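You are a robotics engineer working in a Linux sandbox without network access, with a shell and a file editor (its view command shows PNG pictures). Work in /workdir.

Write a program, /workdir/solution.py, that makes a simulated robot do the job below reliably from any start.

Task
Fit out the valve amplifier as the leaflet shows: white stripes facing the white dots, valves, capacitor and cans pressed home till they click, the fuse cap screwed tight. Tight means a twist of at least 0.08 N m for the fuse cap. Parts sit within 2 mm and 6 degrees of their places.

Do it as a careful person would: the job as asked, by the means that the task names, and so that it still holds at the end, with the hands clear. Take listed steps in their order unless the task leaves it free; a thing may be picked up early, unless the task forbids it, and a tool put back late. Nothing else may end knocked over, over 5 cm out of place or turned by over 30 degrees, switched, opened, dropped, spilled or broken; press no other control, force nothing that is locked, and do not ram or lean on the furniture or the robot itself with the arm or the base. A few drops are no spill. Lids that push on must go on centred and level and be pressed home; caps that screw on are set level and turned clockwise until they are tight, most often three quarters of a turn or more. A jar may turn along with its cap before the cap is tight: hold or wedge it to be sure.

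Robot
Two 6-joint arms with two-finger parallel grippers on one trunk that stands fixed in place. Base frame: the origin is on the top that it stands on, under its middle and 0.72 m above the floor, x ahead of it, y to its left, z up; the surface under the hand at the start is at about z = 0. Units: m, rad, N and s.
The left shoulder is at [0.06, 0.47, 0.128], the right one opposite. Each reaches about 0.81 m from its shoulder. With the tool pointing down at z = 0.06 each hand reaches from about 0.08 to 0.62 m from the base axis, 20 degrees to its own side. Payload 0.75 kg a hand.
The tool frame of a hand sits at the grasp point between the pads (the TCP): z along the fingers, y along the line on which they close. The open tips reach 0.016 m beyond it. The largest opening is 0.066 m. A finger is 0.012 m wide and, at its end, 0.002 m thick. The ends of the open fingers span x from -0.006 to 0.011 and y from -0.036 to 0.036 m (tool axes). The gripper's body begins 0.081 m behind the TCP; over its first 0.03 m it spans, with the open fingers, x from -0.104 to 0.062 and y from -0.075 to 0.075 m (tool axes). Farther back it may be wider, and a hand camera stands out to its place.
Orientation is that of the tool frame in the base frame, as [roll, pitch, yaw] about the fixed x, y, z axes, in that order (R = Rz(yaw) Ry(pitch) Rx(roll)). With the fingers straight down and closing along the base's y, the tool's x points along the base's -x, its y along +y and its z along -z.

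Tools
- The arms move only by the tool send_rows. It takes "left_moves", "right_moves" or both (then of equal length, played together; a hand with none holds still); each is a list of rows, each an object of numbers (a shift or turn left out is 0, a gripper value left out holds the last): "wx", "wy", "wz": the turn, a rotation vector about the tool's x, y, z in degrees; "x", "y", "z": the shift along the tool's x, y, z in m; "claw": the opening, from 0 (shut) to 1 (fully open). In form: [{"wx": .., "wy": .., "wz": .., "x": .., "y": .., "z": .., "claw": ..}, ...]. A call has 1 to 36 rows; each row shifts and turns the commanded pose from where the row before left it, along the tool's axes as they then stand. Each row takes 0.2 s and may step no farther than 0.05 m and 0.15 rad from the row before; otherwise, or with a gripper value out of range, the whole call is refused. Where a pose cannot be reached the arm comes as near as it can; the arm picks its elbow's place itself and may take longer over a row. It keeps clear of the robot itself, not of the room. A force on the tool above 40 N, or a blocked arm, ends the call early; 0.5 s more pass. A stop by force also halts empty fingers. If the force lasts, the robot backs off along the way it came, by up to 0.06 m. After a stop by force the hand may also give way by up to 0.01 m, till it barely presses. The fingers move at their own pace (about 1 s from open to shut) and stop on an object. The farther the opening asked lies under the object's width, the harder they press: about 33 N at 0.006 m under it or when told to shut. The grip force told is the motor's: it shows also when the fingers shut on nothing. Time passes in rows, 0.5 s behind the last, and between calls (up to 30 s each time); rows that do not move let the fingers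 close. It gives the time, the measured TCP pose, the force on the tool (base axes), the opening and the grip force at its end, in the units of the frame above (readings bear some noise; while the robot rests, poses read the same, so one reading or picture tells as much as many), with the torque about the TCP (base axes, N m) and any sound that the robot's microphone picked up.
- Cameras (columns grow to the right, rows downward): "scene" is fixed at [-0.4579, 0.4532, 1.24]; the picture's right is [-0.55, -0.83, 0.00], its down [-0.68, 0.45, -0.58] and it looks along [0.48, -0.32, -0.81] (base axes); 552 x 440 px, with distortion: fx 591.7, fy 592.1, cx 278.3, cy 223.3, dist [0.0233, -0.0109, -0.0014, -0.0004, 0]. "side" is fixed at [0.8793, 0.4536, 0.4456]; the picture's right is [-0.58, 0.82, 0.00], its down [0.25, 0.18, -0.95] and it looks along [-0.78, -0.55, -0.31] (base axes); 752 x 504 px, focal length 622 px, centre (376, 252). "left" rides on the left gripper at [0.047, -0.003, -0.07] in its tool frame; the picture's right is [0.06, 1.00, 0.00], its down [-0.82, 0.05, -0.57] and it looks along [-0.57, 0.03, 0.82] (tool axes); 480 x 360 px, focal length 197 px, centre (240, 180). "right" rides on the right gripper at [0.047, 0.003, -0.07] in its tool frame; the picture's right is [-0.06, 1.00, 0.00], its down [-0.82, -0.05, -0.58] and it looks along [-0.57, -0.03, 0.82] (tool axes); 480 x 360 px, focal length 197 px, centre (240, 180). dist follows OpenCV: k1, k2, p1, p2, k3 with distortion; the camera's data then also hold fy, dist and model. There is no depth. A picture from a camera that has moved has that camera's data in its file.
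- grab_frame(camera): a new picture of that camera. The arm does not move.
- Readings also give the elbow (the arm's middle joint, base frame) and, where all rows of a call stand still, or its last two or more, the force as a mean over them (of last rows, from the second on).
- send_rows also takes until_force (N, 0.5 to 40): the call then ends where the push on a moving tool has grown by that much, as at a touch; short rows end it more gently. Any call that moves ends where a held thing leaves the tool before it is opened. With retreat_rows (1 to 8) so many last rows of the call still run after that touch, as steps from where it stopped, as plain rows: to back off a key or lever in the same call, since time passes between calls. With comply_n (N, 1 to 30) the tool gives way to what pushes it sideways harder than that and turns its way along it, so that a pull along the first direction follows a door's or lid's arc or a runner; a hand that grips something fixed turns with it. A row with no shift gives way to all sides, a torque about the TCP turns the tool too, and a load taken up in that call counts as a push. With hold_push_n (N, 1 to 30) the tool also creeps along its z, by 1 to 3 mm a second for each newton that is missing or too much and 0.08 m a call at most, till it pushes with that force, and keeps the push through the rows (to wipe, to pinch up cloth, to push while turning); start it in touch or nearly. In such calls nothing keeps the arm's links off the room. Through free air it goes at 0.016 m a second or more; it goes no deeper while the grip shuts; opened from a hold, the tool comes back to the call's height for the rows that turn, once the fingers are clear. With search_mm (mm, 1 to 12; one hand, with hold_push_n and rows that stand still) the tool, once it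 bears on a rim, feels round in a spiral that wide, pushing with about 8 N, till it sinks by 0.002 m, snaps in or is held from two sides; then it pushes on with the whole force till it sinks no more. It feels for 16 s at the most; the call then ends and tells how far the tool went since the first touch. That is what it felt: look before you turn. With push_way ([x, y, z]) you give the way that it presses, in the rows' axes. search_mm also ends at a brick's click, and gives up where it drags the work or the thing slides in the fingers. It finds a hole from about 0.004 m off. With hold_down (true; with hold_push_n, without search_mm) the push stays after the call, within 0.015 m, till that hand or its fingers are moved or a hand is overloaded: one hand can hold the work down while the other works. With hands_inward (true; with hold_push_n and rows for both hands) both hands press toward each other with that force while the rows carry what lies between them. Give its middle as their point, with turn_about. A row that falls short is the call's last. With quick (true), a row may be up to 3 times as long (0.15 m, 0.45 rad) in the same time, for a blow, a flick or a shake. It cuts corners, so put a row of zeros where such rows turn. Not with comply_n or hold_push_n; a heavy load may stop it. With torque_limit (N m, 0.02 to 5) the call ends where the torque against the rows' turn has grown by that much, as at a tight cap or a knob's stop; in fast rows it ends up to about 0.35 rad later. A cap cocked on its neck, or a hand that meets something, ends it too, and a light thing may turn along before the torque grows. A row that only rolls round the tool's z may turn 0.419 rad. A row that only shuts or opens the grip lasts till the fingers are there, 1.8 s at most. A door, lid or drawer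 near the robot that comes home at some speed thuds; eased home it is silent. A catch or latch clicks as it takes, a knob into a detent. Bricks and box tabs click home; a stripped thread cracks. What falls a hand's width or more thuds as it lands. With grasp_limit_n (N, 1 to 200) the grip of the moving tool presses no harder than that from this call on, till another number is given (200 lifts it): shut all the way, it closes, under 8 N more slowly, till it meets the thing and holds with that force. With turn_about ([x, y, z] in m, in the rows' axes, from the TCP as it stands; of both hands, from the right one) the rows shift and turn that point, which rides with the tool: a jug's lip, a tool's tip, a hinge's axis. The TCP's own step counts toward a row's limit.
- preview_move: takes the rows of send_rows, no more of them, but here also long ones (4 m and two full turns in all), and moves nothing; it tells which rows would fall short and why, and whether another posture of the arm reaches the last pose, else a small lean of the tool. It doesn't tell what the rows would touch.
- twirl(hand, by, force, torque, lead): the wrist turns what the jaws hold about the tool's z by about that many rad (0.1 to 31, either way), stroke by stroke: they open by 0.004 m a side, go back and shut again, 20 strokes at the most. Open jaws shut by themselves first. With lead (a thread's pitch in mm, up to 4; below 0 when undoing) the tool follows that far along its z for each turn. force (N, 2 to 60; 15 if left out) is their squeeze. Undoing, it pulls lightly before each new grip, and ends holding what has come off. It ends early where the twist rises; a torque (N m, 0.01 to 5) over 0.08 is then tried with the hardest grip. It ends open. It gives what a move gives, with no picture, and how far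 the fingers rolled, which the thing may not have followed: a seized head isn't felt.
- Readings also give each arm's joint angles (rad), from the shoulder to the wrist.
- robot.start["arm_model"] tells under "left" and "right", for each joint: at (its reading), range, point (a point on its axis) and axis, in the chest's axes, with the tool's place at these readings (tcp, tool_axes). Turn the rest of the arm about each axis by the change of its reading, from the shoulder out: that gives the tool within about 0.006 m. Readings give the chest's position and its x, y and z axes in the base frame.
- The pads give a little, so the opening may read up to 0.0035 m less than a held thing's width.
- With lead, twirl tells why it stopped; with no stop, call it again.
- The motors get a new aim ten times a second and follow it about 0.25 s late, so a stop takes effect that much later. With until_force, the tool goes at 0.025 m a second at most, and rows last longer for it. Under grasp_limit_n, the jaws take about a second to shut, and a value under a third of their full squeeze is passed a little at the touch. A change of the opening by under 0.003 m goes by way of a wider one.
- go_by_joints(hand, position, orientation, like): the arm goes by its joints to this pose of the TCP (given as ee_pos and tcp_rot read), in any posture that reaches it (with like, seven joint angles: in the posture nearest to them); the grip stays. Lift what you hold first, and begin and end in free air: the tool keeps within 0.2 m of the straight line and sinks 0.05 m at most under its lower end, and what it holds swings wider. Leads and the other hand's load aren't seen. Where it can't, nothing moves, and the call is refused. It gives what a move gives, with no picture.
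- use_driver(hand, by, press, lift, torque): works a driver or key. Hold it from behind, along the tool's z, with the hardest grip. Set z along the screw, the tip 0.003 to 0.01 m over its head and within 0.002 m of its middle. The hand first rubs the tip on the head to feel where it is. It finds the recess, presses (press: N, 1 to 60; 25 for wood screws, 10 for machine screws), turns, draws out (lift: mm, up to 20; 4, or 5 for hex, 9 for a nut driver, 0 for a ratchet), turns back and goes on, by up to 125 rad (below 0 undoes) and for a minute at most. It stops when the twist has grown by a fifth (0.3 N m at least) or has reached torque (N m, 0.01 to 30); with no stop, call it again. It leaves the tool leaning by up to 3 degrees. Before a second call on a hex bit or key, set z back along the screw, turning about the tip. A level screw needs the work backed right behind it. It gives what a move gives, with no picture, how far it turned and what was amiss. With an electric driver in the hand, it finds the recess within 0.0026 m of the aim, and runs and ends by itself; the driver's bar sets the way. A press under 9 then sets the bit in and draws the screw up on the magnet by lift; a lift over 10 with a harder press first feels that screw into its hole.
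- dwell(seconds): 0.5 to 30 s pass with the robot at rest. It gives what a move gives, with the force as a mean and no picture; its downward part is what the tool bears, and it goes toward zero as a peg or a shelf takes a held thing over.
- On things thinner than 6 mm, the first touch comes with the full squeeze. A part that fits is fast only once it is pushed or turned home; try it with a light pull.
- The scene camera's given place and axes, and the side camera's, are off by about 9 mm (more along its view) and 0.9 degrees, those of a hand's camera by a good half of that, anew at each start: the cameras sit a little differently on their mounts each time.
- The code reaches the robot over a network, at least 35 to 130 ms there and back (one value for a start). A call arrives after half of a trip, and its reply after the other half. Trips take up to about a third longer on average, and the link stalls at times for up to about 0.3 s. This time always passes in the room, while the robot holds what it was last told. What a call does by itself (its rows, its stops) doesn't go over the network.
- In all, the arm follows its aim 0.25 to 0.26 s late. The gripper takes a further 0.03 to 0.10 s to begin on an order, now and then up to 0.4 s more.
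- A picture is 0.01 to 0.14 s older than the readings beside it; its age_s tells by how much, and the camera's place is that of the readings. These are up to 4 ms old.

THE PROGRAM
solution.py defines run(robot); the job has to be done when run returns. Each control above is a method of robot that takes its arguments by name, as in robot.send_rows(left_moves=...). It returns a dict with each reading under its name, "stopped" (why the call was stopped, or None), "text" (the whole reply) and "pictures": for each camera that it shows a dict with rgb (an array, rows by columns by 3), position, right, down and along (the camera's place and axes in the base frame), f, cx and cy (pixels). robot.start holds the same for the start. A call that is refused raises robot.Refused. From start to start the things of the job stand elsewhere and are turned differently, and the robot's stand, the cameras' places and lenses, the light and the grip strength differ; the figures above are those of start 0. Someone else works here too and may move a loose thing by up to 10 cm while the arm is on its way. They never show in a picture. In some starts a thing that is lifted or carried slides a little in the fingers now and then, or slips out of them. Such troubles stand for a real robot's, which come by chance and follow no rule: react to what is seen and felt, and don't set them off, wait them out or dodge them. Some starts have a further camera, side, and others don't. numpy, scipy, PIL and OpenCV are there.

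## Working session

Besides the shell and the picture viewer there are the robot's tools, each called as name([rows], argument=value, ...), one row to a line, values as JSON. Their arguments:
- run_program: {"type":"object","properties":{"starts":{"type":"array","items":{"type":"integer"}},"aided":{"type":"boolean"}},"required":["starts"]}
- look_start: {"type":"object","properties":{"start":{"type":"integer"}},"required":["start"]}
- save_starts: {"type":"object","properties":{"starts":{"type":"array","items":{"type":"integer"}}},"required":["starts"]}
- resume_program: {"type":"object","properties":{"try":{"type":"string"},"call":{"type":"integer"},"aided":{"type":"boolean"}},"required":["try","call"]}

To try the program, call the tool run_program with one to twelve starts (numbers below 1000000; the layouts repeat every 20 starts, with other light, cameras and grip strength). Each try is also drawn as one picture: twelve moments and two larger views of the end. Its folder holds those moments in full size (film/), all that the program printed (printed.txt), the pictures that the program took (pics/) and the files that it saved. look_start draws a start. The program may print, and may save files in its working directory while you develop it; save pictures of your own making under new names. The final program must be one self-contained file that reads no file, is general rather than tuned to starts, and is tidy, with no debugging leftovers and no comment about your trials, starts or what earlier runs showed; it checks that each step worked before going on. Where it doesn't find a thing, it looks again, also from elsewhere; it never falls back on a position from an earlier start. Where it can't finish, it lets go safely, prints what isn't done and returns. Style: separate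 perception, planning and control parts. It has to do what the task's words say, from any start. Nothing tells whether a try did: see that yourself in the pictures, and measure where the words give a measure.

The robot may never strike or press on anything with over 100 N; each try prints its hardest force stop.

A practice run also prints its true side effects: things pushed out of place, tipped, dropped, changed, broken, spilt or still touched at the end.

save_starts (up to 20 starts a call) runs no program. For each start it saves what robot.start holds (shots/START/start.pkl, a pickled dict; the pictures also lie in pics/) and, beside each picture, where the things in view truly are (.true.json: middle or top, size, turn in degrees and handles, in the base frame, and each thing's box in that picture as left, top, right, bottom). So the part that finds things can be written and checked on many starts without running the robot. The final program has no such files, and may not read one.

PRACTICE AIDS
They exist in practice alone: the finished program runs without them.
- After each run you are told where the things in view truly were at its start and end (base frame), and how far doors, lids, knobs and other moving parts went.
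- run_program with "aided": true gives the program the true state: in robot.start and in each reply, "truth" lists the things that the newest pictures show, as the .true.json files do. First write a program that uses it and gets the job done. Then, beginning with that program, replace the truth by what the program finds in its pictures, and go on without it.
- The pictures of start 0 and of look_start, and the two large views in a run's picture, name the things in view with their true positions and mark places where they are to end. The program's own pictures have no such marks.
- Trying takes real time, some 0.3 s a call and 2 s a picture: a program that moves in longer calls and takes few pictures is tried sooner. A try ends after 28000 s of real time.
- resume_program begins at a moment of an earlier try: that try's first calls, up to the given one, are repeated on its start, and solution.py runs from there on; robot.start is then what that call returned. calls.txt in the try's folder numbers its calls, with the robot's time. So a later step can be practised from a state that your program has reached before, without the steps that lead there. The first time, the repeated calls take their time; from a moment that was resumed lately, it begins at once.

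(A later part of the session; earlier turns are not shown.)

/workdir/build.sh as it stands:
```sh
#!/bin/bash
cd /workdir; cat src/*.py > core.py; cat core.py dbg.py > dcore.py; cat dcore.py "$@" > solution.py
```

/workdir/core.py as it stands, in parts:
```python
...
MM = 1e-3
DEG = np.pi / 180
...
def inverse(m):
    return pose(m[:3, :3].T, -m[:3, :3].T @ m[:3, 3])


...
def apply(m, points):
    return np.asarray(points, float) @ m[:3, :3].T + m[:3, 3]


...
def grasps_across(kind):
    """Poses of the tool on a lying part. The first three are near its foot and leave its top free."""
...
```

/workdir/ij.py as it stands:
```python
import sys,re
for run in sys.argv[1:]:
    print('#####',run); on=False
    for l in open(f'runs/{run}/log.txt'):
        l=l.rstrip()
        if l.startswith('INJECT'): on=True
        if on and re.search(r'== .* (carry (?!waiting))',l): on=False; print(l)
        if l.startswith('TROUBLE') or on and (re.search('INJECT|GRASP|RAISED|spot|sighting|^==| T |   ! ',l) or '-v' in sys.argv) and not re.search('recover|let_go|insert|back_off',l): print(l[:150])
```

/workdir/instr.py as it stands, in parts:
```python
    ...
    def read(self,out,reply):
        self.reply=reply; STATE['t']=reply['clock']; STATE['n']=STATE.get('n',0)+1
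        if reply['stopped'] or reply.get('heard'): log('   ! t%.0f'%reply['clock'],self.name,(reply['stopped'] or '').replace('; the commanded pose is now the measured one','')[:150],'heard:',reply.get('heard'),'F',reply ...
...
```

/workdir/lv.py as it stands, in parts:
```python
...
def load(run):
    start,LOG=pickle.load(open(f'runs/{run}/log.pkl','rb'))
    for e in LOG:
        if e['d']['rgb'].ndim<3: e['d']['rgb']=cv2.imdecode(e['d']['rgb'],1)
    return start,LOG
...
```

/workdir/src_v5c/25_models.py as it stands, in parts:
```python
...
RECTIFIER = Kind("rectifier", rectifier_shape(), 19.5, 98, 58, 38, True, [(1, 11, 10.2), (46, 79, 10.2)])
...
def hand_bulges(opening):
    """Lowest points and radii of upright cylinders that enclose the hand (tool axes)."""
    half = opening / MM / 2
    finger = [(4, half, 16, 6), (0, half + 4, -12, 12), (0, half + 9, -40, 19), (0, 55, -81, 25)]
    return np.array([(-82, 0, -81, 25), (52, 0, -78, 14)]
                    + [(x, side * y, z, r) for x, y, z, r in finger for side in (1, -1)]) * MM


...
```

View /workdir/v/a.png

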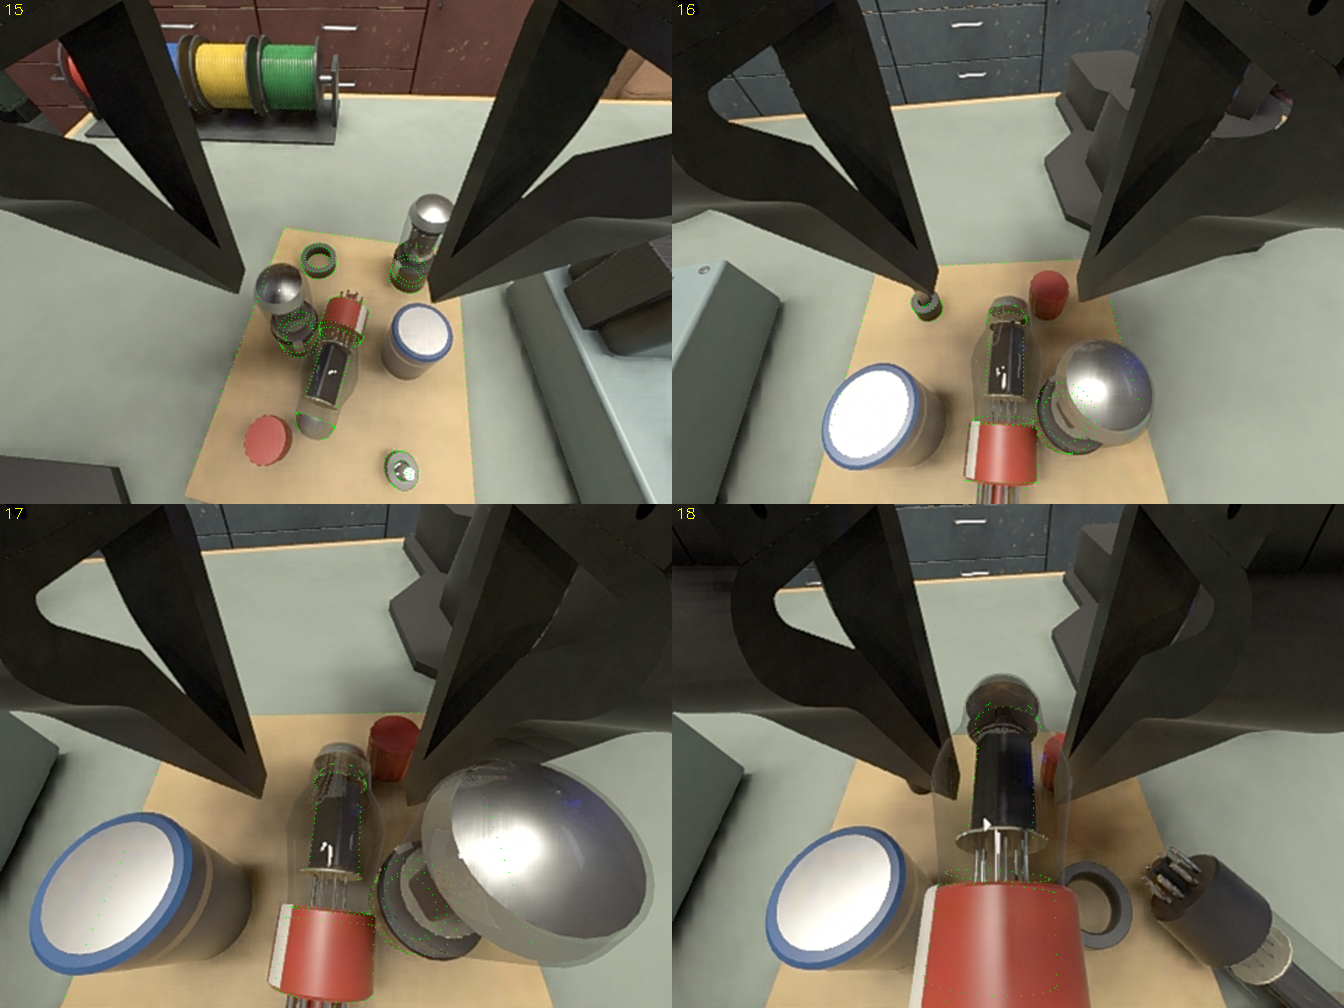

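```bash
cd /workdir && cat hr.py; python3 hr.py; sed -i 's/(0, half + 9, -40, 19), (0, 55, -81, 25)\]/(0, half + 9, -40, 19), (6, half + 16, -56, 22), (0, 55, -81, 25)]/' src/25_models.py && ./build.sh && python3 hr.py; grep -n "finger = " src/25_models.py | awk '{print length($0)}'
python3 - <<'EOF'
from lv import *
start,LOG=load('037_start14')
e=LOG[17]; B=e['track']; P=e['part']
G=grasps_across(RECTIFIER)[12]
tool=P@G
print(np.round(apply(inverse(tool)@B,np.array([-40,0,101])*MM)*1e3))
EOF
```

```text
from dcore import *
from sp import FakeArm
ch=Fixture("chassis",chassis_shape(),DECK); L=Fixture("large board",large_board_shape(),BOARD,LARGE_BOARD_KIT); S=Fixture("small board",small_board_shape(),BOARD,SMALL_BOARD_KIT)
eye=Eye.__new__(Eye); eye.arm=FakeArm(); eye.fixtures=[ch,L,S]; eye.tracks={}; eye.parts=[]
ch.pose=flat(0.25,0.0,-90*DEG); L.pose=flat(0.25,0.27,-90*DEG); S.pose=flat(0.26,-0.265,-90*DEG)
parts=L.parts+S.parts
for seat in leaflet(ch):
    p=[p for p in parts if p.kind is seat.kind and not p.seat][0]
    a=[round(min(headroom(eye,eye.where(p)@grasp(p.kind,y*DEG),p),1)*1e3) for y in (0,40,-55,25,90)]
    w=[]
    for spot in waiting_places(p,ch)[1:]:
        p.put(spot.host,spot.place); w.append(round(min(headroom(eye,eye.where(p)@grasp(p.kind),p),1)*1e3))
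    p.put(ch,seat.place); p.seat=seat
    print('%-20s'%seat.label,'pick',a,'wait',w,'seated',[round(min(headroom(eye,eye.where(p)@grasp(p.kind,y*DEG),p),1)*1e3) for y in (0,75)])
rectifier            pick [65, 1000, 123, 123, 31] wait [60, 60, 87, 89] seated [27, 61]
middle output valve  pick [49, 102, 99, 96, 58] wait [60, 60, 87, 89] seated [18, 61]
right output valve   pick [99, 102, 102, 99, 96] wait [60, 60, 87, 89] seated [27, 61]
capacitor            pick [24, 119, 24, 24, 78] wait [36, 36, 63, 65] seated [22, 22]
fuse                 pick [9, 9, 9, 9, 9] wait [22, 25, 7, 54] seated [3, 3]
fuse cap             pick [96, 1000, 98, 98, 98] wait [12, 15, -3, 44] seated [25, 22]
left preamp valve    pick [50, 25, 50, 50, 50] wait [27, 30, 12, 59] seated [31, 33]
middle preamp valve  pick [25, 25, 50, 50, 25] wait [27, 30, 12, 15] seated [33, 33]
right preamp valve   pick [25, 50, 50, 25, 25] wait [27, 30, 12, 15] seated [33, 33]
left can             pick [74, 130, 74, 74, 46] wait [39, 42, 24, 27] seated [39, 42]
middle can           pick [74, 130, 74, 74, 46] wait [33, 33, 24, 18] seated [33, 42]
right can            pick [130, 1000, 1000, 130, 130] wait [33, 33, 24, 18] seated [33, 42]
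rectifier            pick [65, 1000, 98, 123, 31] wait [60, 60, 87, 89] seated [27, 61]
middle output valve  pick [49, 102, 74, 96, 58] wait [60, 60, 87, 89] seated [18, 61]
right output valve   pick [99, 102, 102, 99, 96] wait [60, 60, 87, 89] seated [27, 61]
capacitor            pick [24, 119, 24, 24, 78] wait [36, 36, 63, 65] seated [22, 22]
fuse                 pick [9, 9, 9, 9, 9] wait [22, 25, 7, 54] seated [3, 3]
fuse cap             pick [96, 1000, 98, 98, 72] wait [12, 15, -3, 44] seated [25, 22]
left preamp valve    pick [38, 25, 50, 50, 50] wait [27, 30, 12, 59] seated [31, 33]
middle preamp valve  pick [25, 25, 50, 50, 25] wait [27, 30, 12, 15] seated [33, 33]
right preamp valve   pick [25, 50, 50, 25, 25] wait [27, 30, 12, 15] seated [33, 33]
left can             pick [74, 130, 74, 74, 46] wait [39, 42, 24, 27] seated [39, 42]
middle can           pick [74, 130, 74, 74, 46] wait [33, 33, 24, 18] seated [33, 42]
right can            pick [104, 1000, 1000, 130, 130] wait [33, 33, 24, 18] seated [33, 42]
126
[ 29. -31. -79.]
```

```bash
cd /workdir && python3 - <<'EOF'
def sub(f,a,b,n=1):
    s=open(f).read(); assert s.count(a)==n,(f,a,s.count(a)); open(f,'w').write(s.replace(a,b))
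sub('src/25_models.py','(6, half + 16, -56, 22), (0, 55, -81, 25)]','(6, half + 16, -56, 22),\n              (0, 55, -81, 25)]')
EOF
./build.sh instr.py w.py inj6.py && python3 -c "import solution"
```

```text
(no output)
```

run_program(starts=[14,18,5,0,8,13], aided=true)

```text
start 14: the program ran to its end; ended at 907 s after 456 calls; force stops 2, the hardest at 53 N; side effects: va out0 broken; picture: runs/038_start14/film.png
truly, at the start (base frame, m): amplifier chassis middle [0.234, -0.012, 0.058], turned -87.0 degrees; ceramic fuse middle [0.176, 0.25, 0.025], turned -97.0 degrees; rectifier valve middle [0.32, 0.313, 0.059], turned -57.0 degrees; output valve middle [0.311, 0.234, 0.056], turned -152.0 degrees; output valve middle [0.253, 0.321, 0.056], turned -72.0 degrees; smoothing capacitor middle [0.243, 0.242, 0.038], turned -97.0 degrees; fuse cap middle [0.185, 0.329, 0.022], turned -97.0 degrees; preamp valve middle [0.199, -0.237, 0.037], turned -90.0 degrees; preamp valve middle [0.265, -0.237, 0.037], turned -90.0 degrees; preamp valve middle [0.331, -0.237, 0.037], turned -90.0 degrees; screening can middle [0.199, -0.305, 0.041], turned -90.0 degrees; screening can middle [0.265, -0.305, 0.041], turned -90.0 degrees; screening can middle [0.331, -0.305, 0.041], turned -90.0 degrees; small valve board middle [0.265, -0.271, 0.009], turned -90.0 degrees; large valve board middle [0.248, 0.282, 0.012], turned -97.0 degrees; amplifier leaflet middle [0.501, -0.425, 0.133], turned -87.0 degrees
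truly, at the end (base frame, m): amplifier chassis middle [0.236, -0.01, 0.058], turned -87.0 degrees; ceramic fuse middle [0.174, 0.25, 0.025], turned -96.0 degrees; rectifier valve middle [0.272, 0.048, 0.106], turned -87.0 degrees; output valve middle [2.131, 10.893, -60.706], turned 33.0 degrees; output valve middle [0.309, 0.236, 0.056], turned 129.0 degrees; smoothing capacitor middle [0.24, 0.243, 0.038], turned -99.0 degrees; fuse cap middle [0.183, 0.33, 0.022], turned -96.0 degrees; preamp valve middle [0.199, -0.237, 0.037], turned -90.0 degrees; preamp valve middle [0.265, -0.237, 0.037], turned -90.0 degrees; preamp valve middle [0.331, -0.237, 0.037], turned -90.0 degrees; screening can middle [0.199, -0.305, 0.041], turned -90.0 degrees; screening can middle [0.265, -0.305, 0.041], turned -90.0 degrees; screening can middle [0.331, -0.305, 0.041], turned -90.0 degrees; large valve board middle [0.246, 0.283, 0.012], turned -96.0 degrees; small valve board middle [0.265, -0.271, 0.009], turned -90.0 degrees; amplifier leaflet middle [0.501, -0.425, 0.133], turned -87.0 degrees
Setback: slipped.
Setback: the rectifier isn't in the fingers.
rectifier ok t377
Setback: slipped.
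Setback: the output valve isn't in the fingers.
Setback: stopped in row 3 (right hand): the force on the tool passed its limit at 40 N (the readings are from after the stop); the commanded pose is now the measured one.
Setback: the large board can't be found.
Setback: stopped in row 3 (left hand): the force on the tool passed its limit at 53 N (the readings are from after the stop); the commanded pose is now the measured one.
Setback: the left arm doesn't get where it is sent.
Setback: the stripe of the middle output valve can't be seen.
Setback: the stripe of the middle output valve can't be seen.
middle output valve undone t876

start 18: the program ran to its end; ended at 541 s after 355 calls; force stops 0; side effects: none; picture: runs/038_start18/film.png
truly, at the start (base frame, m): amplifier chassis middle [0.242, 0.005, 0.058], turned -98.0 degrees; ceramic fuse middle [0.192, 0.24, 0.025], turned -90.0 degrees; rectifier valve middle [0.328, 0.32, 0.059], turned -50.0 degrees; output valve middle [0.328, 0.24, 0.056], turned -145.0 degrees; output valve middle [0.26, 0.32, 0.056], turned -65.0 degrees; smoothing capacitor middle [0.26, 0.24, 0.038], turned -90.0 degrees; fuse cap middle [0.192, 0.32, 0.022], turned -90.0 degrees; preamp valve middle [0.194, -0.236, 0.037], turned -90.0 degrees; preamp valve middle [0.26, -0.236, 0.037], turned -90.0 degrees; preamp valve middle [0.326, -0.236, 0.037], turned -90.0 degrees; screening can middle [0.194, -0.304, 0.041], turned -90.0 degrees; screening can middle [0.26, -0.304, 0.041], turned -90.0 degrees; screening can middle [0.326, -0.304, 0.041], turned -90.0 degrees; small valve board middle [0.26, -0.27, 0.009], turned -90.0 degrees; large valve board middle [0.26, 0.28, 0.012], turned -90.0 degrees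; amplifier leaflet middle [0.509, -0.394, 0.133], turned -96.0 degrees
truly, at the end (base frame, m): amplifier chassis middle [0.242, 0.005, 0.058], turned -98.0 degrees; ceramic fuse middle [0.19, 0.239, 0.025], turned -89.0 degrees; rectifier valve middle [0.289, 0.055, 0.106], turned -98.0 degrees; output valve middle [0.289, 0.46, 0.016], turned -178.0 degrees; output valve middle [0.281, -0.001, 0.103], turned -97.0 degrees; smoothing capacitor middle [0.257, 0.239, 0.038], turned -89.0 degrees; fuse cap middle [0.189, 0.319, 0.022], turned -90.0 degrees; preamp valve middle [0.194, -0.236, 0.037], turned -90.0 degrees; preamp valve middle [0.26, -0.236, 0.037], turned -90.0 degrees; preamp valve middle [0.326, -0.236, 0.037], turned -90.0 degrees; screening can middle [0.194, -0.304, 0.041], turned -90.0 degrees; screening can middle [0.26, -0.304, 0.041], turned -90.0 degrees; screening can middle [0.326, -0.304, 0.041], turned -90.0 degrees; large valve board middle [0.258, 0.28, 0.012], turned -89.0 degrees; small valve board middle [0.26, -0.27, 0.009], turned -90.0 degrees; amplifier leaflet middle [0.509, -0.394, 0.133], turned -96.0 degrees
Setback: slipped.
rectifier ok t307
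Setback: slipped.
middle output valve ok t537

start 5: the program ran to its end; ended at 525 s after 351 calls; force stops 0; side effects: none; picture: runs/038_start5/film.png
truly, at the start (base frame, m): amplifier chassis middle [0.238, -0.092, 0.058], turned -92.0 degrees; ceramic fuse middle [0.192, 0.14, 0.025], turned -90.0 degrees; rectifier valve middle [0.328, 0.22, 0.059], turned -50.0 degrees; output valve middle [0.328, 0.14, 0.056], turned -145.0 degrees; output valve middle [0.26, 0.22, 0.056], turned -65.0 degrees; smoothing capacitor middle [0.26, 0.14, 0.038], turned -90.0 degrees; fuse cap middle [0.192, 0.22, 0.022], turned -90.0 degrees; preamp valve middle [0.21, -0.343, 0.037], turned -100.0 degrees; preamp valve middle [0.275, -0.354, 0.037], turned -100.0 degrees; preamp valve middle [0.34, -0.365, 0.037], turned -100.0 degrees; screening can middle [0.199, -0.41, 0.041], turned -100.0 degrees; screening can middle [0.264, -0.421, 0.041], turned -100.0 degrees; screening can middle [0.329, -0.432, 0.041], turned -100.0 degrees; large valve board middle [0.26, 0.18, 0.012], turned -90.0 degrees; amplifier leaflet middle [0.519, -0.45, 0.133], turned -87.0 degrees; small valve board middle [0.27, -0.387, 0.009], turned -100.0 degrees
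truly, at the end (base frame, m): amplifier chassis middle [0.238, -0.092, 0.058], turned -92.0 degrees; ceramic fuse middle [0.191, 0.141, 0.025], turned -89.0 degrees; rectifier valve middle [0.279, -0.037, 0.106], turned -92.0 degrees; output valve middle [0.278, -0.093, 0.103], turned -92.0 degrees; output valve middle [0.258, 0.222, 0.056], turned -65.0 degrees; smoothing capacitor middle [0.259, 0.142, 0.038], turned -89.0 degrees; fuse cap middle [0.19, 0.221, 0.022], turned -89.0 degrees; preamp valve middle [0.21, -0.343, 0.037], turned -100.0 degrees; preamp valve middle [0.275, -0.354, 0.037], turned -100.0 degrees; preamp valve middle [0.34, -0.365, 0.037], turned -100.0 degrees; screening can middle [0.199, -0.41, 0.041], turned -100.0 degrees; screening can middle [0.264, -0.421, 0.041], turned -100.0 degrees; screening can middle [0.329, -0.432, 0.041], turned -100.0 degrees; small valve board middle [0.27, -0.387, 0.009], turned -100.0 degrees; large valve board middle [0.258, 0.182, 0.012], turned -89.0 degrees; amplifier leaflet middle [0.519, -0.45, 0.133], turned -87.0 degrees
Setback: slipped.
rectifier ok t302
Setback: slipped.
middle output valve ok t520

start 0: the program ran to its end; ended at 347 s after 230 calls; force stops 0; side effects: none; picture: runs/038_start0/film.png
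truly, at the start (base frame, m): amplifier chassis middle [0.189, -0.002, 0.058], turned -98.0 degrees; ceramic fuse middle [0.142, 0.24, 0.025], turned -90.0 degrees; rectifier valve middle [0.278, 0.32, 0.059], turned -50.0 degrees; output valve middle [0.278, 0.24, 0.056], turned -145.0 degrees; output valve middle [0.21, 0.32, 0.056], turned -65.0 degrees; smoothing capacitor middle [0.21, 0.24, 0.038], turned -90.0 degrees; fuse cap middle [0.142, 0.32, 0.022], turned -90.0 degrees; preamp valve middle [0.147, -0.245, 0.037], turned -87.0 degrees; preamp valve middle [0.212, -0.241, 0.037], turned -87.0 degrees; preamp valve middle [0.278, -0.238, 0.037], turned -87.0 degrees; screening can middle [0.15, -0.313, 0.041], turned -87.0 degrees; screening can middle [0.216, -0.309, 0.041], turned -87.0 degrees; screening can middle [0.282, -0.306, 0.041], turned -87.0 degrees; large valve board middle [0.21, 0.28, 0.012], turned -90.0 degrees; small valve board middle [0.214, -0.275, 0.009], turned -87.0 degrees; amplifier leaflet middle [0.453, -0.352, 0.133], turned -86.0 degrees
truly, at the end (base frame, m): amplifier chassis middle [0.189, -0.002, 0.058], turned -98.0 degrees; ceramic fuse middle [0.141, 0.24, 0.025], turned -90.0 degrees; rectifier valve middle [0.236, 0.048, 0.106], turned -99.0 degrees; output valve middle [0.228, -0.008, 0.103], turned -98.0 degrees; output valve middle [0.209, 0.32, 0.056], turned -65.0 degrees; smoothing capacitor middle [0.204, 0.239, 0.038], turned -78.0 degrees; fuse cap middle [0.141, 0.32, 0.022], turned -90.0 degrees; preamp valve middle [0.147, -0.245, 0.037], turned -87.0 degrees; preamp valve middle [0.212, -0.241, 0.037], turned -87.0 degrees; preamp valve middle [0.278, -0.238, 0.037], turned -87.0 degrees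; screening can middle [0.15, -0.313, 0.041], turned -87.0 degrees; screening can middle [0.216, -0.309, 0.041], turned -87.0 degrees; screening can middle [0.282, -0.306, 0.041], turned -87.0 degrees; large valve board middle [0.209, 0.28, 0.012], turned -90.0 degrees; small valve board middle [0.214, -0.275, 0.009], turned -87.0 degrees; amplifier leaflet middle [0.453, -0.352, 0.133], turned -86.0 degrees
Setback: slipped.
Setback: the left arm doesn't get where it is sent.
rectifier ok t249
Setback: slipped.
middle output valve ok t344

start 8: the program ran to its end; ended at 1824 s after 632 calls; force stops 0; side effects: none; picture: runs/038_start8/film.png
truly, at the start (base frame, m): amplifier chassis middle [0.193, 0.007, 0.058], turned -100.0 degrees; ceramic fuse middle [0.188, 0.256, 0.025], turned -95.0 degrees; rectifier valve middle [0.33, 0.325, 0.059], turned -55.0 degrees; output valve middle [0.323, 0.245, 0.056], turned -150.0 degrees; output valve middle [0.262, 0.33, 0.056], turned -70.0 degrees; smoothing capacitor middle [0.256, 0.251, 0.038], turned -95.0 degrees; fuse cap middle [0.194, 0.336, 0.022], turned -95.0 degrees; preamp valve middle [0.194, -0.236, 0.037], turned -90.0 degrees; preamp valve middle [0.26, -0.236, 0.037], turned -90.0 degrees; preamp valve middle [0.326, -0.236, 0.037], turned -90.0 degrees; screening can middle [0.194, -0.304, 0.041], turned -90.0 degrees; screening can middle [0.26, -0.304, 0.041], turned -90.0 degrees; screening can middle [0.326, -0.304, 0.041], turned -90.0 degrees; small valve board middle [0.26, -0.27, 0.009], turned -90.0 degrees; large valve board middle [0.259, 0.29, 0.012], turned -95.0 degrees; amplifier leaflet middle [0.483, -0.453, 0.133], turned -89.0 degrees
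truly, at the end (base frame, m): amplifier chassis middle [0.193, 0.007, 0.058], turned -100.0 degrees; ceramic fuse middle [0.187, 0.256, 0.025], turned -94.0 degrees; rectifier valve middle [0.242, 0.056, 0.106], turned -100.0 degrees; output valve middle [0.59, 0.082, 0.016], turned 171.0 degrees; output valve middle [0.261, 0.331, 0.056], turned -69.0 degrees; smoothing capacitor middle [0.255, 0.251, 0.038], turned -94.0 degrees; fuse cap middle [0.193, 0.336, 0.022], turned -94.0 degrees; preamp valve middle [0.194, -0.236, 0.037], turned -90.0 degrees; preamp valve middle [0.26, -0.236, 0.037], turned -90.0 degrees; preamp valve middle [0.326, -0.236, 0.037], turned -90.0 degrees; screening can middle [0.194, -0.304, 0.041], turned -90.0 degrees; screening can middle [0.26, -0.304, 0.041], turned -90.0 degrees; screening can middle [0.326, -0.304, 0.041], turned -90.0 degrees; large valve board middle [0.258, 0.291, 0.012], turned -94.0 degrees; small valve board middle [0.26, -0.27, 0.009], turned -90.0 degrees; amplifier leaflet middle [0.483, -0.453, 0.133], turned -89.0 degrees
Setback: slipped.
rectifier ok t233
Setback: slipped.
Setback: the output valve can't be found.
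Setback: the small board can't be found.
Setback: the output valve isn't where it was.
Setback: the small board can't be found.
Setback: the output valve isn't where it was.
Setback: the output valve can't be found.
Setback: the output valve can't be found.
middle output valve undone t1818

start 13: the program ran to its end; ended at 310 s after 216 calls; force stops 0; side effects: none; picture: runs/038_start13/film.png
truly, at the start (base frame, m): amplifier chassis middle [0.19, 0.007, 0.058], turned -84.0 degrees; ceramic fuse middle [0.175, 0.25, 0.025], turned -90.0 degrees; rectifier valve middle [0.311, 0.33, 0.059], turned -50.0 degrees; output valve middle [0.311, 0.25, 0.056], turned -145.0 degrees; output valve middle [0.243, 0.33, 0.056], turned -65.0 degrees; smoothing capacitor middle [0.243, 0.25, 0.038], turned -90.0 degrees; fuse cap middle [0.175, 0.331, 0.022], turned -90.0 degrees; preamp valve middle [0.196, -0.239, 0.037], turned -96.0 degrees; preamp valve middle [0.261, -0.245, 0.037], turned -96.0 degrees; preamp valve middle [0.327, -0.252, 0.037], turned -96.0 degrees; screening can middle [0.189, -0.307, 0.041], turned -96.0 degrees; screening can middle [0.255, -0.313, 0.041], turned -96.0 degrees; screening can middle [0.32, -0.32, 0.041], turned -96.0 degrees; small valve board middle [0.258, -0.279, 0.009], turned -96.0 degrees; large valve board middle [0.243, 0.29, 0.012], turned -90.0 degrees; amplifier leaflet middle [0.501, -0.46, 0.133], turned -86.0 degrees
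truly, at the end (base frame, m): amplifier chassis middle [0.19, 0.007, 0.058], turned -84.0 degrees; ceramic fuse middle [0.174, 0.251, 0.025], turned -89.0 degrees; rectifier valve middle [0.224, 0.067, 0.106], turned -85.0 degrees; output valve middle [0.23, 0.011, 0.103], turned -84.0 degrees; output valve middle [0.242, 0.332, 0.056], turned -65.0 degrees; smoothing capacitor middle [0.242, 0.252, 0.038], turned -89.0 degrees; fuse cap middle [0.173, 0.331, 0.022], turned -89.0 degrees; preamp valve middle [0.196, -0.239, 0.037], turned -96.0 degrees; preamp valve middle [0.261, -0.245, 0.037], turned -96.0 degrees; preamp valve middle [0.327, -0.252, 0.037], turned -96.0 degrees; screening can middle [0.189, -0.307, 0.041], turned -96.0 degrees; screening can middle [0.255, -0.313, 0.041], turned -96.0 degrees; screening can middle [0.32, -0.32, 0.041], turned -96.0 degrees; small valve board middle [0.258, -0.279, 0.009], turned -96.0 degrees; large valve board middle [0.242, 0.292, 0.012], turned -89.0 degrees; amplifier leaflet middle [0.501, -0.46, 0.133], turned -86.0 degrees
Setback: slipped.
rectifier ok t135
Setback: slipped.
middle output valve ok t305
```

```bash
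cd /workdir; python3 ij.py 038_start14 | grep -v "sighting ev [0-9] \|sighting ev 1[0-9] " | cut -c1-200 | head -150; grep -n "   ! " runs/038_start14/log.txt | cut -c1-300; grep -B12 -A6 "doesn't get" runs/038_start0/log.txt | cut -c1-170
```

```text
##### 038_start14
INJECT rectifier [0.309 0.239 0.14 ]
TROUBLE t73 slipped
== t75 left search rectifier
        T rectifier valve [0.234, 0.281, 0.027] yaw -89.0 tilt 87 (122 mm)
        T output valve [0.252, 0.322, 0.056] yaw -69.0 tilt 0 (1 mm)
  [13] spot rectifier ext 33
  [14] spot rectifier ext 220
        sighting ev 30 sup 0.54 [0.238 0.29  0.029] large board fallen [-0.99  0.1   0.06]
        sighting ev 27 sup 0.59 [0.228 0.309 0.03 ] large board fallen [0.23 0.96 0.13]
        sighting ev 24 sup 0.58 [0.231 0.277 0.03 ] large board fallen [-0.89  0.45 -0.1 ]
  [15] spot rectifier ext 33
        sighting ev 43 sup 0.65 [0.237 0.285 0.029] large board fallen [-0.98  0.18  0.06]
        sighting ev 29 sup 0.55 [0.23  0.306 0.03 ] large board fallen [0.2  0.98 0.07]
== t96 left gather rectifier
      GRASP 14 room 39
        T smoothing capacitor [0.24, 0.234, 0.041] yaw -100.0 tilt 15 (9 mm)
        T rectifier valve [0.234, 0.261, 0.075] yaw -88.0 tilt 87 (52 mm)
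== t129 left lay_down None
== t151 left search rectifier
        T smoothing capacitor [0.24, 0.242, 0.038] yaw -99.0 tilt 0 (9 mm)
        T rectifier valve [0.317, 0.446, 0.018] yaw -175.0 tilt 87 (211 mm)
  [19] spot rectifier ext 33
  [20] spot rectifier ext 220
        sighting ev 47 sup 0.64 [0.318 0.448 0.021] large board fallen [0.12 0.99 0.04]
        sighting ev 24 sup 0.50 [0.314 0.415 0.023] large board fallen [-0.13 -0.99  0.1 ]
  [21] spot rectifier ext 33
  [22] spot rectifier ext 33
        sighting ev 38 sup 0.60 [0.319 0.448 0.015] large board fallen [0.14 0.99 0.01]
== t179 left gather rectifier
        T rectifier valve [0.315, 0.441, 0.071] yaw -174.0 tilt 87 (53 mm)
== t207 left offer None
        T rectifier valve [0.264, -0.018, 0.234] yaw 71.0 tilt 48 (490 mm)
== t214 right accept rectifier
== t235 right carry waiting rectifier
        T rectifier valve [0.121, 0.029, 0.127] yaw 36.0 tilt 3 (185 mm)
        T rectifier valve [0.118, 0.037, 0.056] yaw 36.0 tilt 1 (72 mm)
        T rectifier valve [0.115, 0.033, 0.049] yaw 37.0 tilt 1 (9 mm)
== t252 left pick rectifier
        T rectifier valve [0.118, 0.034, 0.049] yaw 37.0 tilt 0 (3 mm)
TROUBLE t289 the rectifier isn't in the fingers
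   ! t290 left stopped in row 1 (left hand): the held thing left the tool heard: None F [0.6, -3.3, 1.5] Tz 0.01 w 0.3 p [0.119, 0.0361, 0.1249]
== t293 left search rectifier
  [39] spot rectifier ext 220
        sighting ev 36 sup 0.74 [0.121 0.038 0.049] chassis upright [ 0. -0.  1.]
== t316 left pick rectifier
        T rectifier valve [0.117, 0.037, 0.096] yaw 37.0 tilt 1 (47 mm)
== t352 left carry rectifier
INJECT output valve [0.302 0.164 0.182]
   ! t399 left  heard: thud F [1.1, -1.6, 2.0] Tz 0.03 w 35.6 p [0.3015, 0.1639, 0.2556]
   ! t401 left  heard: crash F [-3.7, 6.4, -4.0] Tz -0.03 w 0.0 p [0.3016, 0.1634, 0.285]
TROUBLE t402 slipped
== t404 left search output valve
        T output valve [2.131, 10.893, -60.706] yaw 33.0 tilt 67 (61766 mm)
  [53] spot output valve ext 220
  [54] spot output valve ext 30
  [55] spot output valve ext 30
  [56] spot output valve ext 30
  [57] spot output valve ext 220
  [58] spot output valve ext 30
  [59] spot output valve ext 30
  [60] spot output valve ext 220
  [61] spot output valve ext 30
  [62] spot output valve ext 30
  [63] spot output valve ext 220
  [64] spot output valve ext 30
        sighting ev 24 sup 0.59 [0.286 0.038 0.074] chassis fallen [-0.04  1.    0.02]
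== t491 right gather output valve
      GRASP 1 room 2
TROUBLE t509 the output valve isn't in the fingers
   ! t510 right stopped in row 3 (right hand): the force on the tool passed its limit at 40 N (the readings are from after the stop) heard: None F [1.
TROUBLE t510 stopped in row 3 (right hand): the force on the tool passed its limit at 40 N (the readings are from after the stop); the commanded pose 
== t512 right search output valve
        T amplifier chassis [0.236, -0.01, 0.058] yaw -87.0 tilt 0 (3 mm)
  [67] spot output valve ext 220
TROUBLE t550 the large board can't be found
== t556 left search output valve
  [73] spot output valve ext 30
  [74] spot output valve ext 220
  [75] spot output valve ext 30
  [76] spot output valve ext 30
  [77] spot output valve ext 30
  [78] spot output valve ext 220
  [79] spot output valve ext 30
  [80] spot output valve ext 30
  [81] spot output valve ext 30
  [82] spot output valve ext 220
  [83] spot output valve ext 30
  [84] spot output valve ext 30
  [85] spot output valve ext 220
  [86] spot output valve ext 30
  [87] spot output valve ext 220
  [88] spot output valve ext 30
  [89] spot output valve ext 220
  [90] spot output valve ext 30
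  [91] spot output valve ext 30
  [92] spot output valve ext 220
        sighting ev 24 sup 0.81 [0.283 0.072 0.073] chassis fallen [ 0.07 -0.99  0.15]
  [93] spot output valve ext 30
  [94] spot output valve ext 30
  [95] spot output valve ext 30
        sighting ev 30 sup 0.69 [0.285 0.07  0.074] chassis fallen [ 0.05 -1.   -0.02]
== t702 left gather output valve
      GRASP 44 room 2
      RAISED 2
   ! t713 left stopped in row 3 (left hand): the force on the tool passed its limit at 53 N (the readings are from after the stop) heard: None F [-2.0
TROUBLE t713 stopped in row 3 (left hand): the force on the tool passed its limit at 53 N (the readings are from after the stop); the commanded pose i
== t715 left search output valve
  [97] spot output valve ext 220
  [98] spot output valve ext 30
  [99] spot output valve ext 30
  [100] spot output valve ext 30
  [101] spot output valve ext 220
  [102] spot output valve ext 30
== t762 left pick output valve
TROUBLE t794 the left arm doesn't get where it is sent
== t796 left pick output valve
        T output valve [0.251, 0.322, 0.105] yaw -69.0 tilt 1 (49 mm)
== t849 left carry middle output valve
TROUBLE t865 the stripe of the middle output valve can't be seen
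TROUBLE t876 the stripe of the middle output valve can't be seen
139:   ! t290 left stopped in row 1 (left hand): the held thing left the tool heard: None F [0.6, -3.3, 1.5] Tz 0.01 w 0.3 p [0.119, 0.0361, 0.1249]
184:   ! t372 left  heard: snap F [0.3, -1.3, 10.0] Tz -0.01 w 37.5 p [0.2759, 0.0486, 0.1318]
203:   ! t399 left  heard: thud F [1.1, -1.6, 2.0] Tz 0.03 w 35.6 p [0.3015, 0.1639, 0.2556]
204:   ! t401 left  heard: crash F [-3.7, 6.4, -4.0] Tz -0.03 w 0.0 p [0.3016, 0.1634, 0.285]
265:   ! t510 right stopped in row 3 (right hand): the force on the tool passed its limit at 40 N (the readings are from after the stop) heard: None F [1.6, 3.3, 1.3] Tz -0.03 w 0.3 p [0.2742, 0.0273, 0.0974]
398:   ! t713 left stopped in row 3 (left hand): the force on the tool passed its limit at 53 N (the readings are from after the stop) heard: None F [-2.0, 3.4, 5.8] Tz -0.04 w 51.4 p [0.3104, 0.0933, 0.1221]
  [26] t184 chassis 0.79/904 mm [ 3.6 -6.4  1. ] deg [-1.2 -0.6 -0.3]
      rectifier stands 0.80/100 mm [-0.2  0.   0. ] deg [-0.  0. -0.]
      stripe -43.4 (0.05)
  [27] t187 chassis 0.81/683 mm [-0.4  0.9  0.2] deg [ 0.1 -0.   0. ]
      rectifier stands 0.76/101 mm [-0. -0.  0.] deg [-0. -0. -0.]
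      stripe -42.8 (0.04)
  [28] t192 chassis 0.81/714 mm [ 0.2 -1.1 -0.4] deg [-0.2 -0.1  0. ]
      rectifier stands 0.79/103 mm [-0.1  0.1  0. ] deg [-0. -0.  0.]
      stripe 47.1 (0.04)
  [29] t202 chassis 0.74/845 mm [-0.1 -0.2 -0.1] deg [0.1 0.2 0. ]
      rectifier stands 0.76/99 mm [-0.1 -0.1  0. ] deg [-0. -0.  0.]
      stripe 93.1 (0.36)
TROUBLE t204 the left arm doesn't get where it is sent
== t204 left recover None
== t204 left pick rectifier
  [30] t215 chassis 0.75/931 mm [ 0.2 -0.1  0. ] deg [-0.1 -0.1  0. ]
      rectifier stands 0.73/100 mm [-0.1  0.1  0. ] deg [-0.  0.  0.]
      stripe 0.7 (0.25)
  [31] t218 chassis 0.72/730 mm [0.9 0.9 0.7] deg [ 0.  -0.  -0.1]
```

```bash
cd /workdir && cat runs/*/log.txt | grep -o "heard: [a-zA-Z, ]* F" | sort | uniq -c; sed -n 112,184p runs/038_start14/log.txt | cut -c1-150 | grep -v step; sed -n '/t762/,$p' runs/038_start14/log.txt | cut -c1-150; python3 - <<'EOF'
from lv import *
start,LOG=load('038_start0')
for k in range(25,33): e=LOG[k]; print(k,e['h'],np.round(np.array(e['r'][e['h']+'_joint angles'])/DEG), e['r'][e['h']+'_ee_pos'])
EOF
```

```text
    197 heard: None F
      3 heard: crash F
      7 heard: pop F
      3 heard: pop, snap F
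    723 heard: snap F
     75 heard: thud F
      1 heard: thud, thud F
      1 heard: thud, thud, thud F
      foot >press t242 mm [-0.2 -2.2  0.2] deg [-0.5 -0.5 -0.4]
      foot press> t244 mm [-0.3 -2.1  0.2] deg [-0.4 -0.3 -0.1]
        T rectifier valve [0.115, 0.033, 0.049] yaw 37.0 tilt 1 (9 mm)
  [32] t244 chassis 0.70/364 mm [ 0.1 -0.1 -0.1] deg [-0.1  0.1  0.1]
      rectifier held 0.70/102 mm [ 0.1  0.1 -0.4] deg [-0.1 -0.  -0. ]
      rectifier held 0.71/102 mm [-0.   0.1 11.8] deg [-0.1 -0.  -0. ]
      stripe -48.7 (0.04)
      foot end t244 mm [-0.5 -1.9 -0.3] deg [-0.5 -0.4 -0.2]
== t244 right let_go rectifier
== t252 left pick rectifier
  [33] t256 chassis 0.75/677 mm [3.4 8.7 6.9] deg [ 2.3 -0.1 -0.2]
      rectifier stands 0.83/99 mm [0.1 0.1 0. ] deg [-0. -0. -0.]
      stripe -183.1 (0.00)
  [34] t259 chassis 0.76/753 mm [-0.5  0.4  0.2] deg [ 0.1  0.1 -0.1]
      rectifier stands 0.75/101 mm [0.1 0.1 0. ] deg [ 0.  0. -0.]
      stripe -183.5 (0.00)
  [35] t263 chassis 0.72/564 mm [-0.1 -0.1 -0.1] deg [-0.   0.   0.2]
      rectifier stands 0.77/101 mm [0. 0. 0.] deg [-0.  0. -0.]
      stripe 69.2 (0.03)
  [36] t274 chassis 0.74/410 mm [ 0.1 -0.  -0.6] deg [-0.3 -0.   0. ]
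      rectifier stands 0.76/99 mm [-0.1 -0.1  0. ] deg [ 0. -0.  0.]
      stripe 124.4 (0.44)
  [37] t277 chassis 0.69/293 mm [ 0.6 -0.8 -0.1] deg [-0.1  0.1 -0.4]
      rectifier stands 0.73/102 mm [ 0.1 -0.  -0. ] deg [-0.  0.  0.]
        T rectifier valve [0.118, 0.034, 0.049] yaw 37.0 tilt 0 (3 mm)
TROUBLE t289 the rectifier isn't in the fingers
== t289 left recover None
   ! t290 left stopped in row 1 (left hand): the held thing left the tool heard: None F [0.6, -3.3, 1.5] Tz 0.01 w 0.3 p [0.119, 0.0361, 0.1249]
== t293 left search rectifier
  [39] t302 chassis 0.82/735 mm [-2.2 -0.2 -1. ] deg [-0.   0.1  0.3]
  [39] spot rectifier ext 220
        sighting ev 36 sup 0.74 [0.121 0.038 0.049] chassis upright [ 0. -0.  1.]
        sighting ev 18 sup 0.46 [0.001 0.023 0.023] chassis fallen [ 0.02 -1.   -0.02]
        sighting ev 15 sup 0.52 [-0.016 -0.015  0.02 ] chassis fallen [-0.02  1.    0.01]
        sighting ev 15 sup 0.51 [0.013 0.024 0.049] chassis upright [ 0. -0.  1.]
  [40] t316 chassis 0.74/576 mm [1.1 0.2 1.7] deg [ 0.3 -0.1 -0.1]
      rectifier stands 0.72/98 mm [0.2 1.1 0. ] deg [-0. -0. -0.]
== t316 left pick rectifier
  [41] t318 chassis 0.74/664 mm [0.6 0.2 0.2] deg [ 0. -0.  0.]
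      rectifier stands 0.79/101 mm [ 0.  -0.1  0. ] deg [-0. -0. -0.]
      stripe -180.0 (0.00)
  [42] t322 chassis 0.76/790 mm [-0.8  0.1 -0.4] deg [0. 0. 0.]
      rectifier stands 0.70/99 mm [-0.1 -0.1  0. ] deg [-0. -0. -0.]
      stripe -178.3 (0.00)
  [43] t326 chassis 0.73/578 mm [0.8 0.2 0. ] deg [-0.1 -0.1  0.1]
      rectifier stands 0.77/101 mm [-0. -0.  0.] deg [-0.  0.  0.]
      stripe -176.3 (0.00)
  [44] t337 chassis 0.75/405 mm [-0.1  0.1 -0.2] deg [-0.2  0.1 -0. ]
      rectifier stands 0.76/99 mm [-0.1 -0.   0. ] deg [ 0.  0. -0.]
      stripe 124.2 (0.44)
  [45] t340 chassis 0.69/287 mm [ 0.8 -0.8  0.2] deg [ 0.   0.  -0.3]
      rectifier stands 0.75/102 mm [ 0.  0. -0.] deg [-0. -0. -0.]
        T rectifier valve [0.117, 0.037, 0.096] yaw 37.0 tilt 1 (47 mm)
      rectifier held 0.78/100 mm [ 0.1 -1.  -0.2] deg [-1.  -0.1 -0. ]
      stripe 0.5 (0.57)
== t352 left carry rectifier
        T rectifier valve [0.203, 0.039, 0.151] yaw -88.0 tilt 1 (102 mm)
  [47] t361 chassis 0.76/585 mm [-3.6 -0.9 -0.9] deg [0.  0.3 0.4]
      rectifier held 0.77/100 mm [-0.1  0.  -0.3] deg [-0.2  0.   0. ]
      stripe 0.2 (0.37)
== t363 left insert rectifier
        T rectifier valve [0.272, 0.045, 0.126] yaw -88.0 tilt 0 (74 mm)
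  [48] t365 chassis 0.81/364 mm [-0.9 -1.4  0.5] deg [-0.4  0.2 -0. ]
      rectifier held 0.80/100 mm [ 0.  -0.1  0.1] deg [-0. -0. -0.]
      stripe -0.1 (0.35)
      foot >feed t365 mm [-0.   0.9 19.4] deg [ 0.4 -0.  -0.2]
   ! t372 left  heard: snap F [0.3, -1.3, 10.0] Tz -0.01 w 37.5 p [0.2759, 0.0486, 0.1318]
  [103] t762 large board 0.70/497 mm [-0.6 -2.7  1.7] deg [ 0.2  0.1 -0.1]
      output valve stands 0.57/38 mm [4.4 0.  0. ] deg [-0.  0.  0.]
== t762 left pick output valve
  [104] t764 large board 0.64/502 mm [-0.2  2.6 -0.8] deg [-0.5 -0.1  0.3]
      output valve stands 0.56/49 mm [ 0.4 -1.5  0. ] deg [-0.  0. -0.]
      stripe -181.5 (0.00)
  [105] t767 large board 0.74/633 mm [-0.2 -1.4 -0.1] deg [-0.3 -0.1  0. ]
      output valve stands 0.66/57 mm [0.7 0.1 0. ] deg [-0. -0. -0.]
      stripe -184.3 (0.00)
  [106] t772 large board 0.66/596 mm [0.5 1.4 0.2] deg [ 0.  -0.2 -0.3]
      output valve stands 0.75/54 mm [-0.7 -0.8  0. ] deg [ 0.  0. -0.]
      stripe -175.3 (0.00)
  [107] t775 large board 0.67/638 mm [-0.2  0.2 -0.1] deg [-0.2 -0.1  0.2]
      output valve stands 0.69/60 mm [-0.  -0.9  0. ] deg [-0.  0.  0.]
      stripe 105.8 (0.01)
  [108] t786 large board 0.69/589 mm [-0.3 -1.4 -0. ] deg [ 0.  -0.   0.1]
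      output valve stands 0.55/76 mm [0.7 0.5 0. ] deg [ 0. -0.  0.]
      stripe -122.1 (0.03)
  [109] t790 large board 0.67/600 mm [-0.2 -0.8  0.2] deg [-0.1  0.1 -0. ]
      output valve stands 0.58/50 mm [ 0.3 -0.7  0. ] deg [-0.  0. -0.]
      stripe -182.8 (0.00)
TROUBLE t794 the left arm doesn't get where it is sent
== t794 left recover None
== t796 left pick output valve
  [110] t806 large board 0.72/587 mm [0.8 2.2 0.2] deg [ 0.  -0.2 -0.1]
      output valve stands 0.69/50 mm [0.  1.2 0. ] deg [-0. -0.  0.]
      stripe -179.2 (0.00)
  [111] t810 large board 0.73/651 mm [-0.2 -0.1 -0.2] deg [-0.   0.3 -0. ]
      output valve stands 0.73/50 mm [ 0.4 -0.1  0. ] deg [ 0. -0.  0.]
      stripe -184.5 (0.00)
  [112] t814 large board 0.69/636 mm [ 0.1 -0.4 -0.3] deg [0.1 0.  0. ]
      output valve stands 0.68/61 mm [-0.4 -0.   0. ] deg [0. 0. 0.]
      stripe 61.7 (0.02)
  [113] t825 large board 0.76/609 mm [-0.1 -1.1 -0.1] deg [-0.1 -0.   0. ]
      output valve stands 0.59/54 mm [ 0.  -0.6  0. ] deg [ 0. -0.  0.]
      stripe 167.8 (0.03)
  [114] t829 large board 0.67/590 mm [-0.3 -0.8  0.4] deg [-0.2 -0.  -0.1]
      output valve stands 0.55/80 mm [0.3 0.6 0. ] deg [ 0. -0. -0.]
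      stripe -180.0 (0.00)
  [115] t832 large board 0.80/591 mm [ 0.1  0.7 -0.2] deg [0.1 0.2 0.1]
      output valve stands 0.67/54 mm [ 0.7 -0.7  0. ] deg [-0.  0.  0.]
      stripe -163.1 (0.01)
  [116] t840 large board 0.62/458 mm [ 0.5 -0.1  1.1] deg [ 0.9 -0.8 -0.9]
      output valve stands 0.71/75 mm [ 0.3 -0.1  0. ] deg [0. 0. 0.]
        T output valve [0.251, 0.322, 0.105] yaw -69.0 tilt 1 (49 mm)
      output valve held 0.73/94 mm [-0.8  1.1 -0.6] deg [ 0.6  0.7 -0. ]
      output valve held 0.72/93 mm [-0.7  1.1 11.2] deg [ 0.7  0.7 -0. ]
      stripe 49.0 (0.06)
== t849 left carry middle output valve
        T output valve [0.204, -0.012, 0.182] yaw 138.0 tilt 1 (346 mm)
  [118] t861 chassis 0.77/614 mm [-1.6  2.8 -0.4] deg [0.4 0.4 0.3]
      output valve held 0.75/92 mm [ 0.4 -0.7 -2. ] deg [ 0.2 -0.2  0. ]
      output valve held 0.76/92 mm [ 0.4 -0.5  9.1] deg [ 0.  -0.3  0. ]
      stripe 48.7 (0.05)
== t863 left insert middle output valve
        T output valve [0.276, -0.008, 0.121] yaw 139.0 tilt 1 (94 mm)
  [119] t865 chassis 0.79/438 mm [-0.7 -1.   0.3] deg [-0.   0.  -0.2]
      output valve held 0.81/92 mm [-0.  -0.2 -0. ] deg [-0.2  0.  -0. ]
      stripe -38.9 (0.06)
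TROUBLE t865 the stripe of the middle output valve can't be seen
== t865 left recover None
== t870 left carry middle output valve
        T output valve [0.206, -0.012, 0.146] yaw 138.0 tilt 1 (74 mm)
  [120] t871 chassis 0.74/549 mm [ 0.8  1.  -0.1] deg [-0.  0.  0.]
      output valve held 0.74/92 mm [ 0.   0.2 -0.2] deg [ 0. -0.  0.]
      output valve held 0.74/92 mm [-0.   0.3 11.2] deg [-0. -0.  0.]
      stripe 48.5 (0.04)
== t874 left insert middle output valve
        T output valve [0.277, -0.008, 0.125] yaw 139.0 tilt 1 (74 mm)
  [121] t876 chassis 0.78/438 mm [-1.  -1.   0.4] deg [ 0.1  0.  -0.1]
      output valve held 0.79/92 mm [-0.  -0.1  0.1] deg [-0.  0. -0.]
      stripe -37.9 (0.04)
TROUBLE t876 the stripe of the middle output valve can't be seen
== t876 left recover None
== t880 left carry waiting output valve
        T output valve [0.307, 0.231, 0.213] yaw 128.0 tilt 0 (256 mm)
  [122] t883 large board 0.61/480 mm [-1.4 -2.8 -1.7] deg [ 1.9 -0.1  0.9]
      output valve held 0.76/92 mm [ 0.1  0.1 -0. ] deg [ 0. -0.  0.]
      stripe 1.6 (0.05)
== t883 left insert waiting output valve
        T output valve [0.299, 0.239, 0.076] yaw 130.0 tilt 2 (137 mm)
  [123] t887 large board 0.68/256 mm [1.  7.  0.2] deg [-1.4  0.4 -0.3]
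      output valve held 0.80/93 mm [-0.2 -0.  -0. ] deg [-0.1  0.1 -0. ]
      stripe -39.9 (0.07)
      foot >feed t887 mm [-2.7 -7.3 21.4] deg [ 1.2 -0.2  0.6]
         step [-1.6 -3.  16.1] F [-4.5, 4.0, -1.2]
         step [ 0.2 -0.3 14.1] F [-4.0, 3.4, -0.2]
         step [ 0.6  1.8 13.2] F [-0.6, 2.6, 0.4]
         step [ 0.5  1.8 13.1] F [-0.9, 1.3, 1.1]
         step [-0.2  0.7 12.4] F [1.9, -1.7, 1.6]
         step [-0.1  0.8 11.1] F [1.8, -0.8, 2.3]
         step [-0.2  0.6  8.7] F [0.0, -0.3, 3.7]
         step [-0.8  0.4  5.9] F [0.9, -0.1, 1.9]
         step [-0.6  0.5  2.6] F [1.1, 1.2, 2.5]
         step [-0.3  0.8  1.3] F [2.5, 0.3, 8.6]
      foot feed> t898 mm [-0.3  0.8  1.3] deg [ 0.1 -0.  -0.3]
      foot >press t898 mm [-0.3  0.8  1.3] deg [ 0.1 -0.  -0.3]
      foot press> t900 mm [-0.3  0.8  1.3] deg [ 0.1 -0.  -0.3]
        T output valve [0.308, 0.236, 0.056] yaw 129.0 tilt 1 (22 mm)
  [124] t900 large board 0.64/281 mm [-0.5 -0.   0.3] deg [-0.2  0.1 -0.3]
      output valve held 0.79/92 mm [0.  0.  0.2] deg [ 0.1 -0.   0. ]
      stripe 48.8 (0.04)
      foot end t900 mm [-0.2  1.   1.5] deg [ 0.4 -0.1  0. ]
== t900 left let_go output valve
== t907 left recover None
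25 right [76. 21.  0. 80. -0. 78. 86.] [0.1696, -0.0197, 0.1304]
26 left [81. 30.  0. 53. -2. 97. 74.] [0.1445, -0.0225, 0.1996]
27 left [80. 28.  0. 56. -0. 95. 27.] [0.1479, -0.0165, 0.1952]
28 left [ 81.  36.   0.  40.  -1. 102. 118.] [0.1474, -0.0466, 0.2126]
29 left [  78.   42.    0.   31.   -0.  106. -175.] [0.1731, -0.054, 0.2009]
30 left [ 79.  41.   0.  33.  -1. 105. 164.] [0.1614, -0.0551, 0.2005]
31 left [ 78.  30.   0.  64.  -0.  84. 164.] [0.1651, -0.0284, 0.1345]
32 left [ 78.  31.   0.  53.  -1.  93. 164.] [0.1675, -0.0311, 0.1808]
```

```bash
cd /workdir && python3 lv.py 038_start14 50 96 104 110 117 119 -c 3 -s 1.0
```

```text
(no output)
```

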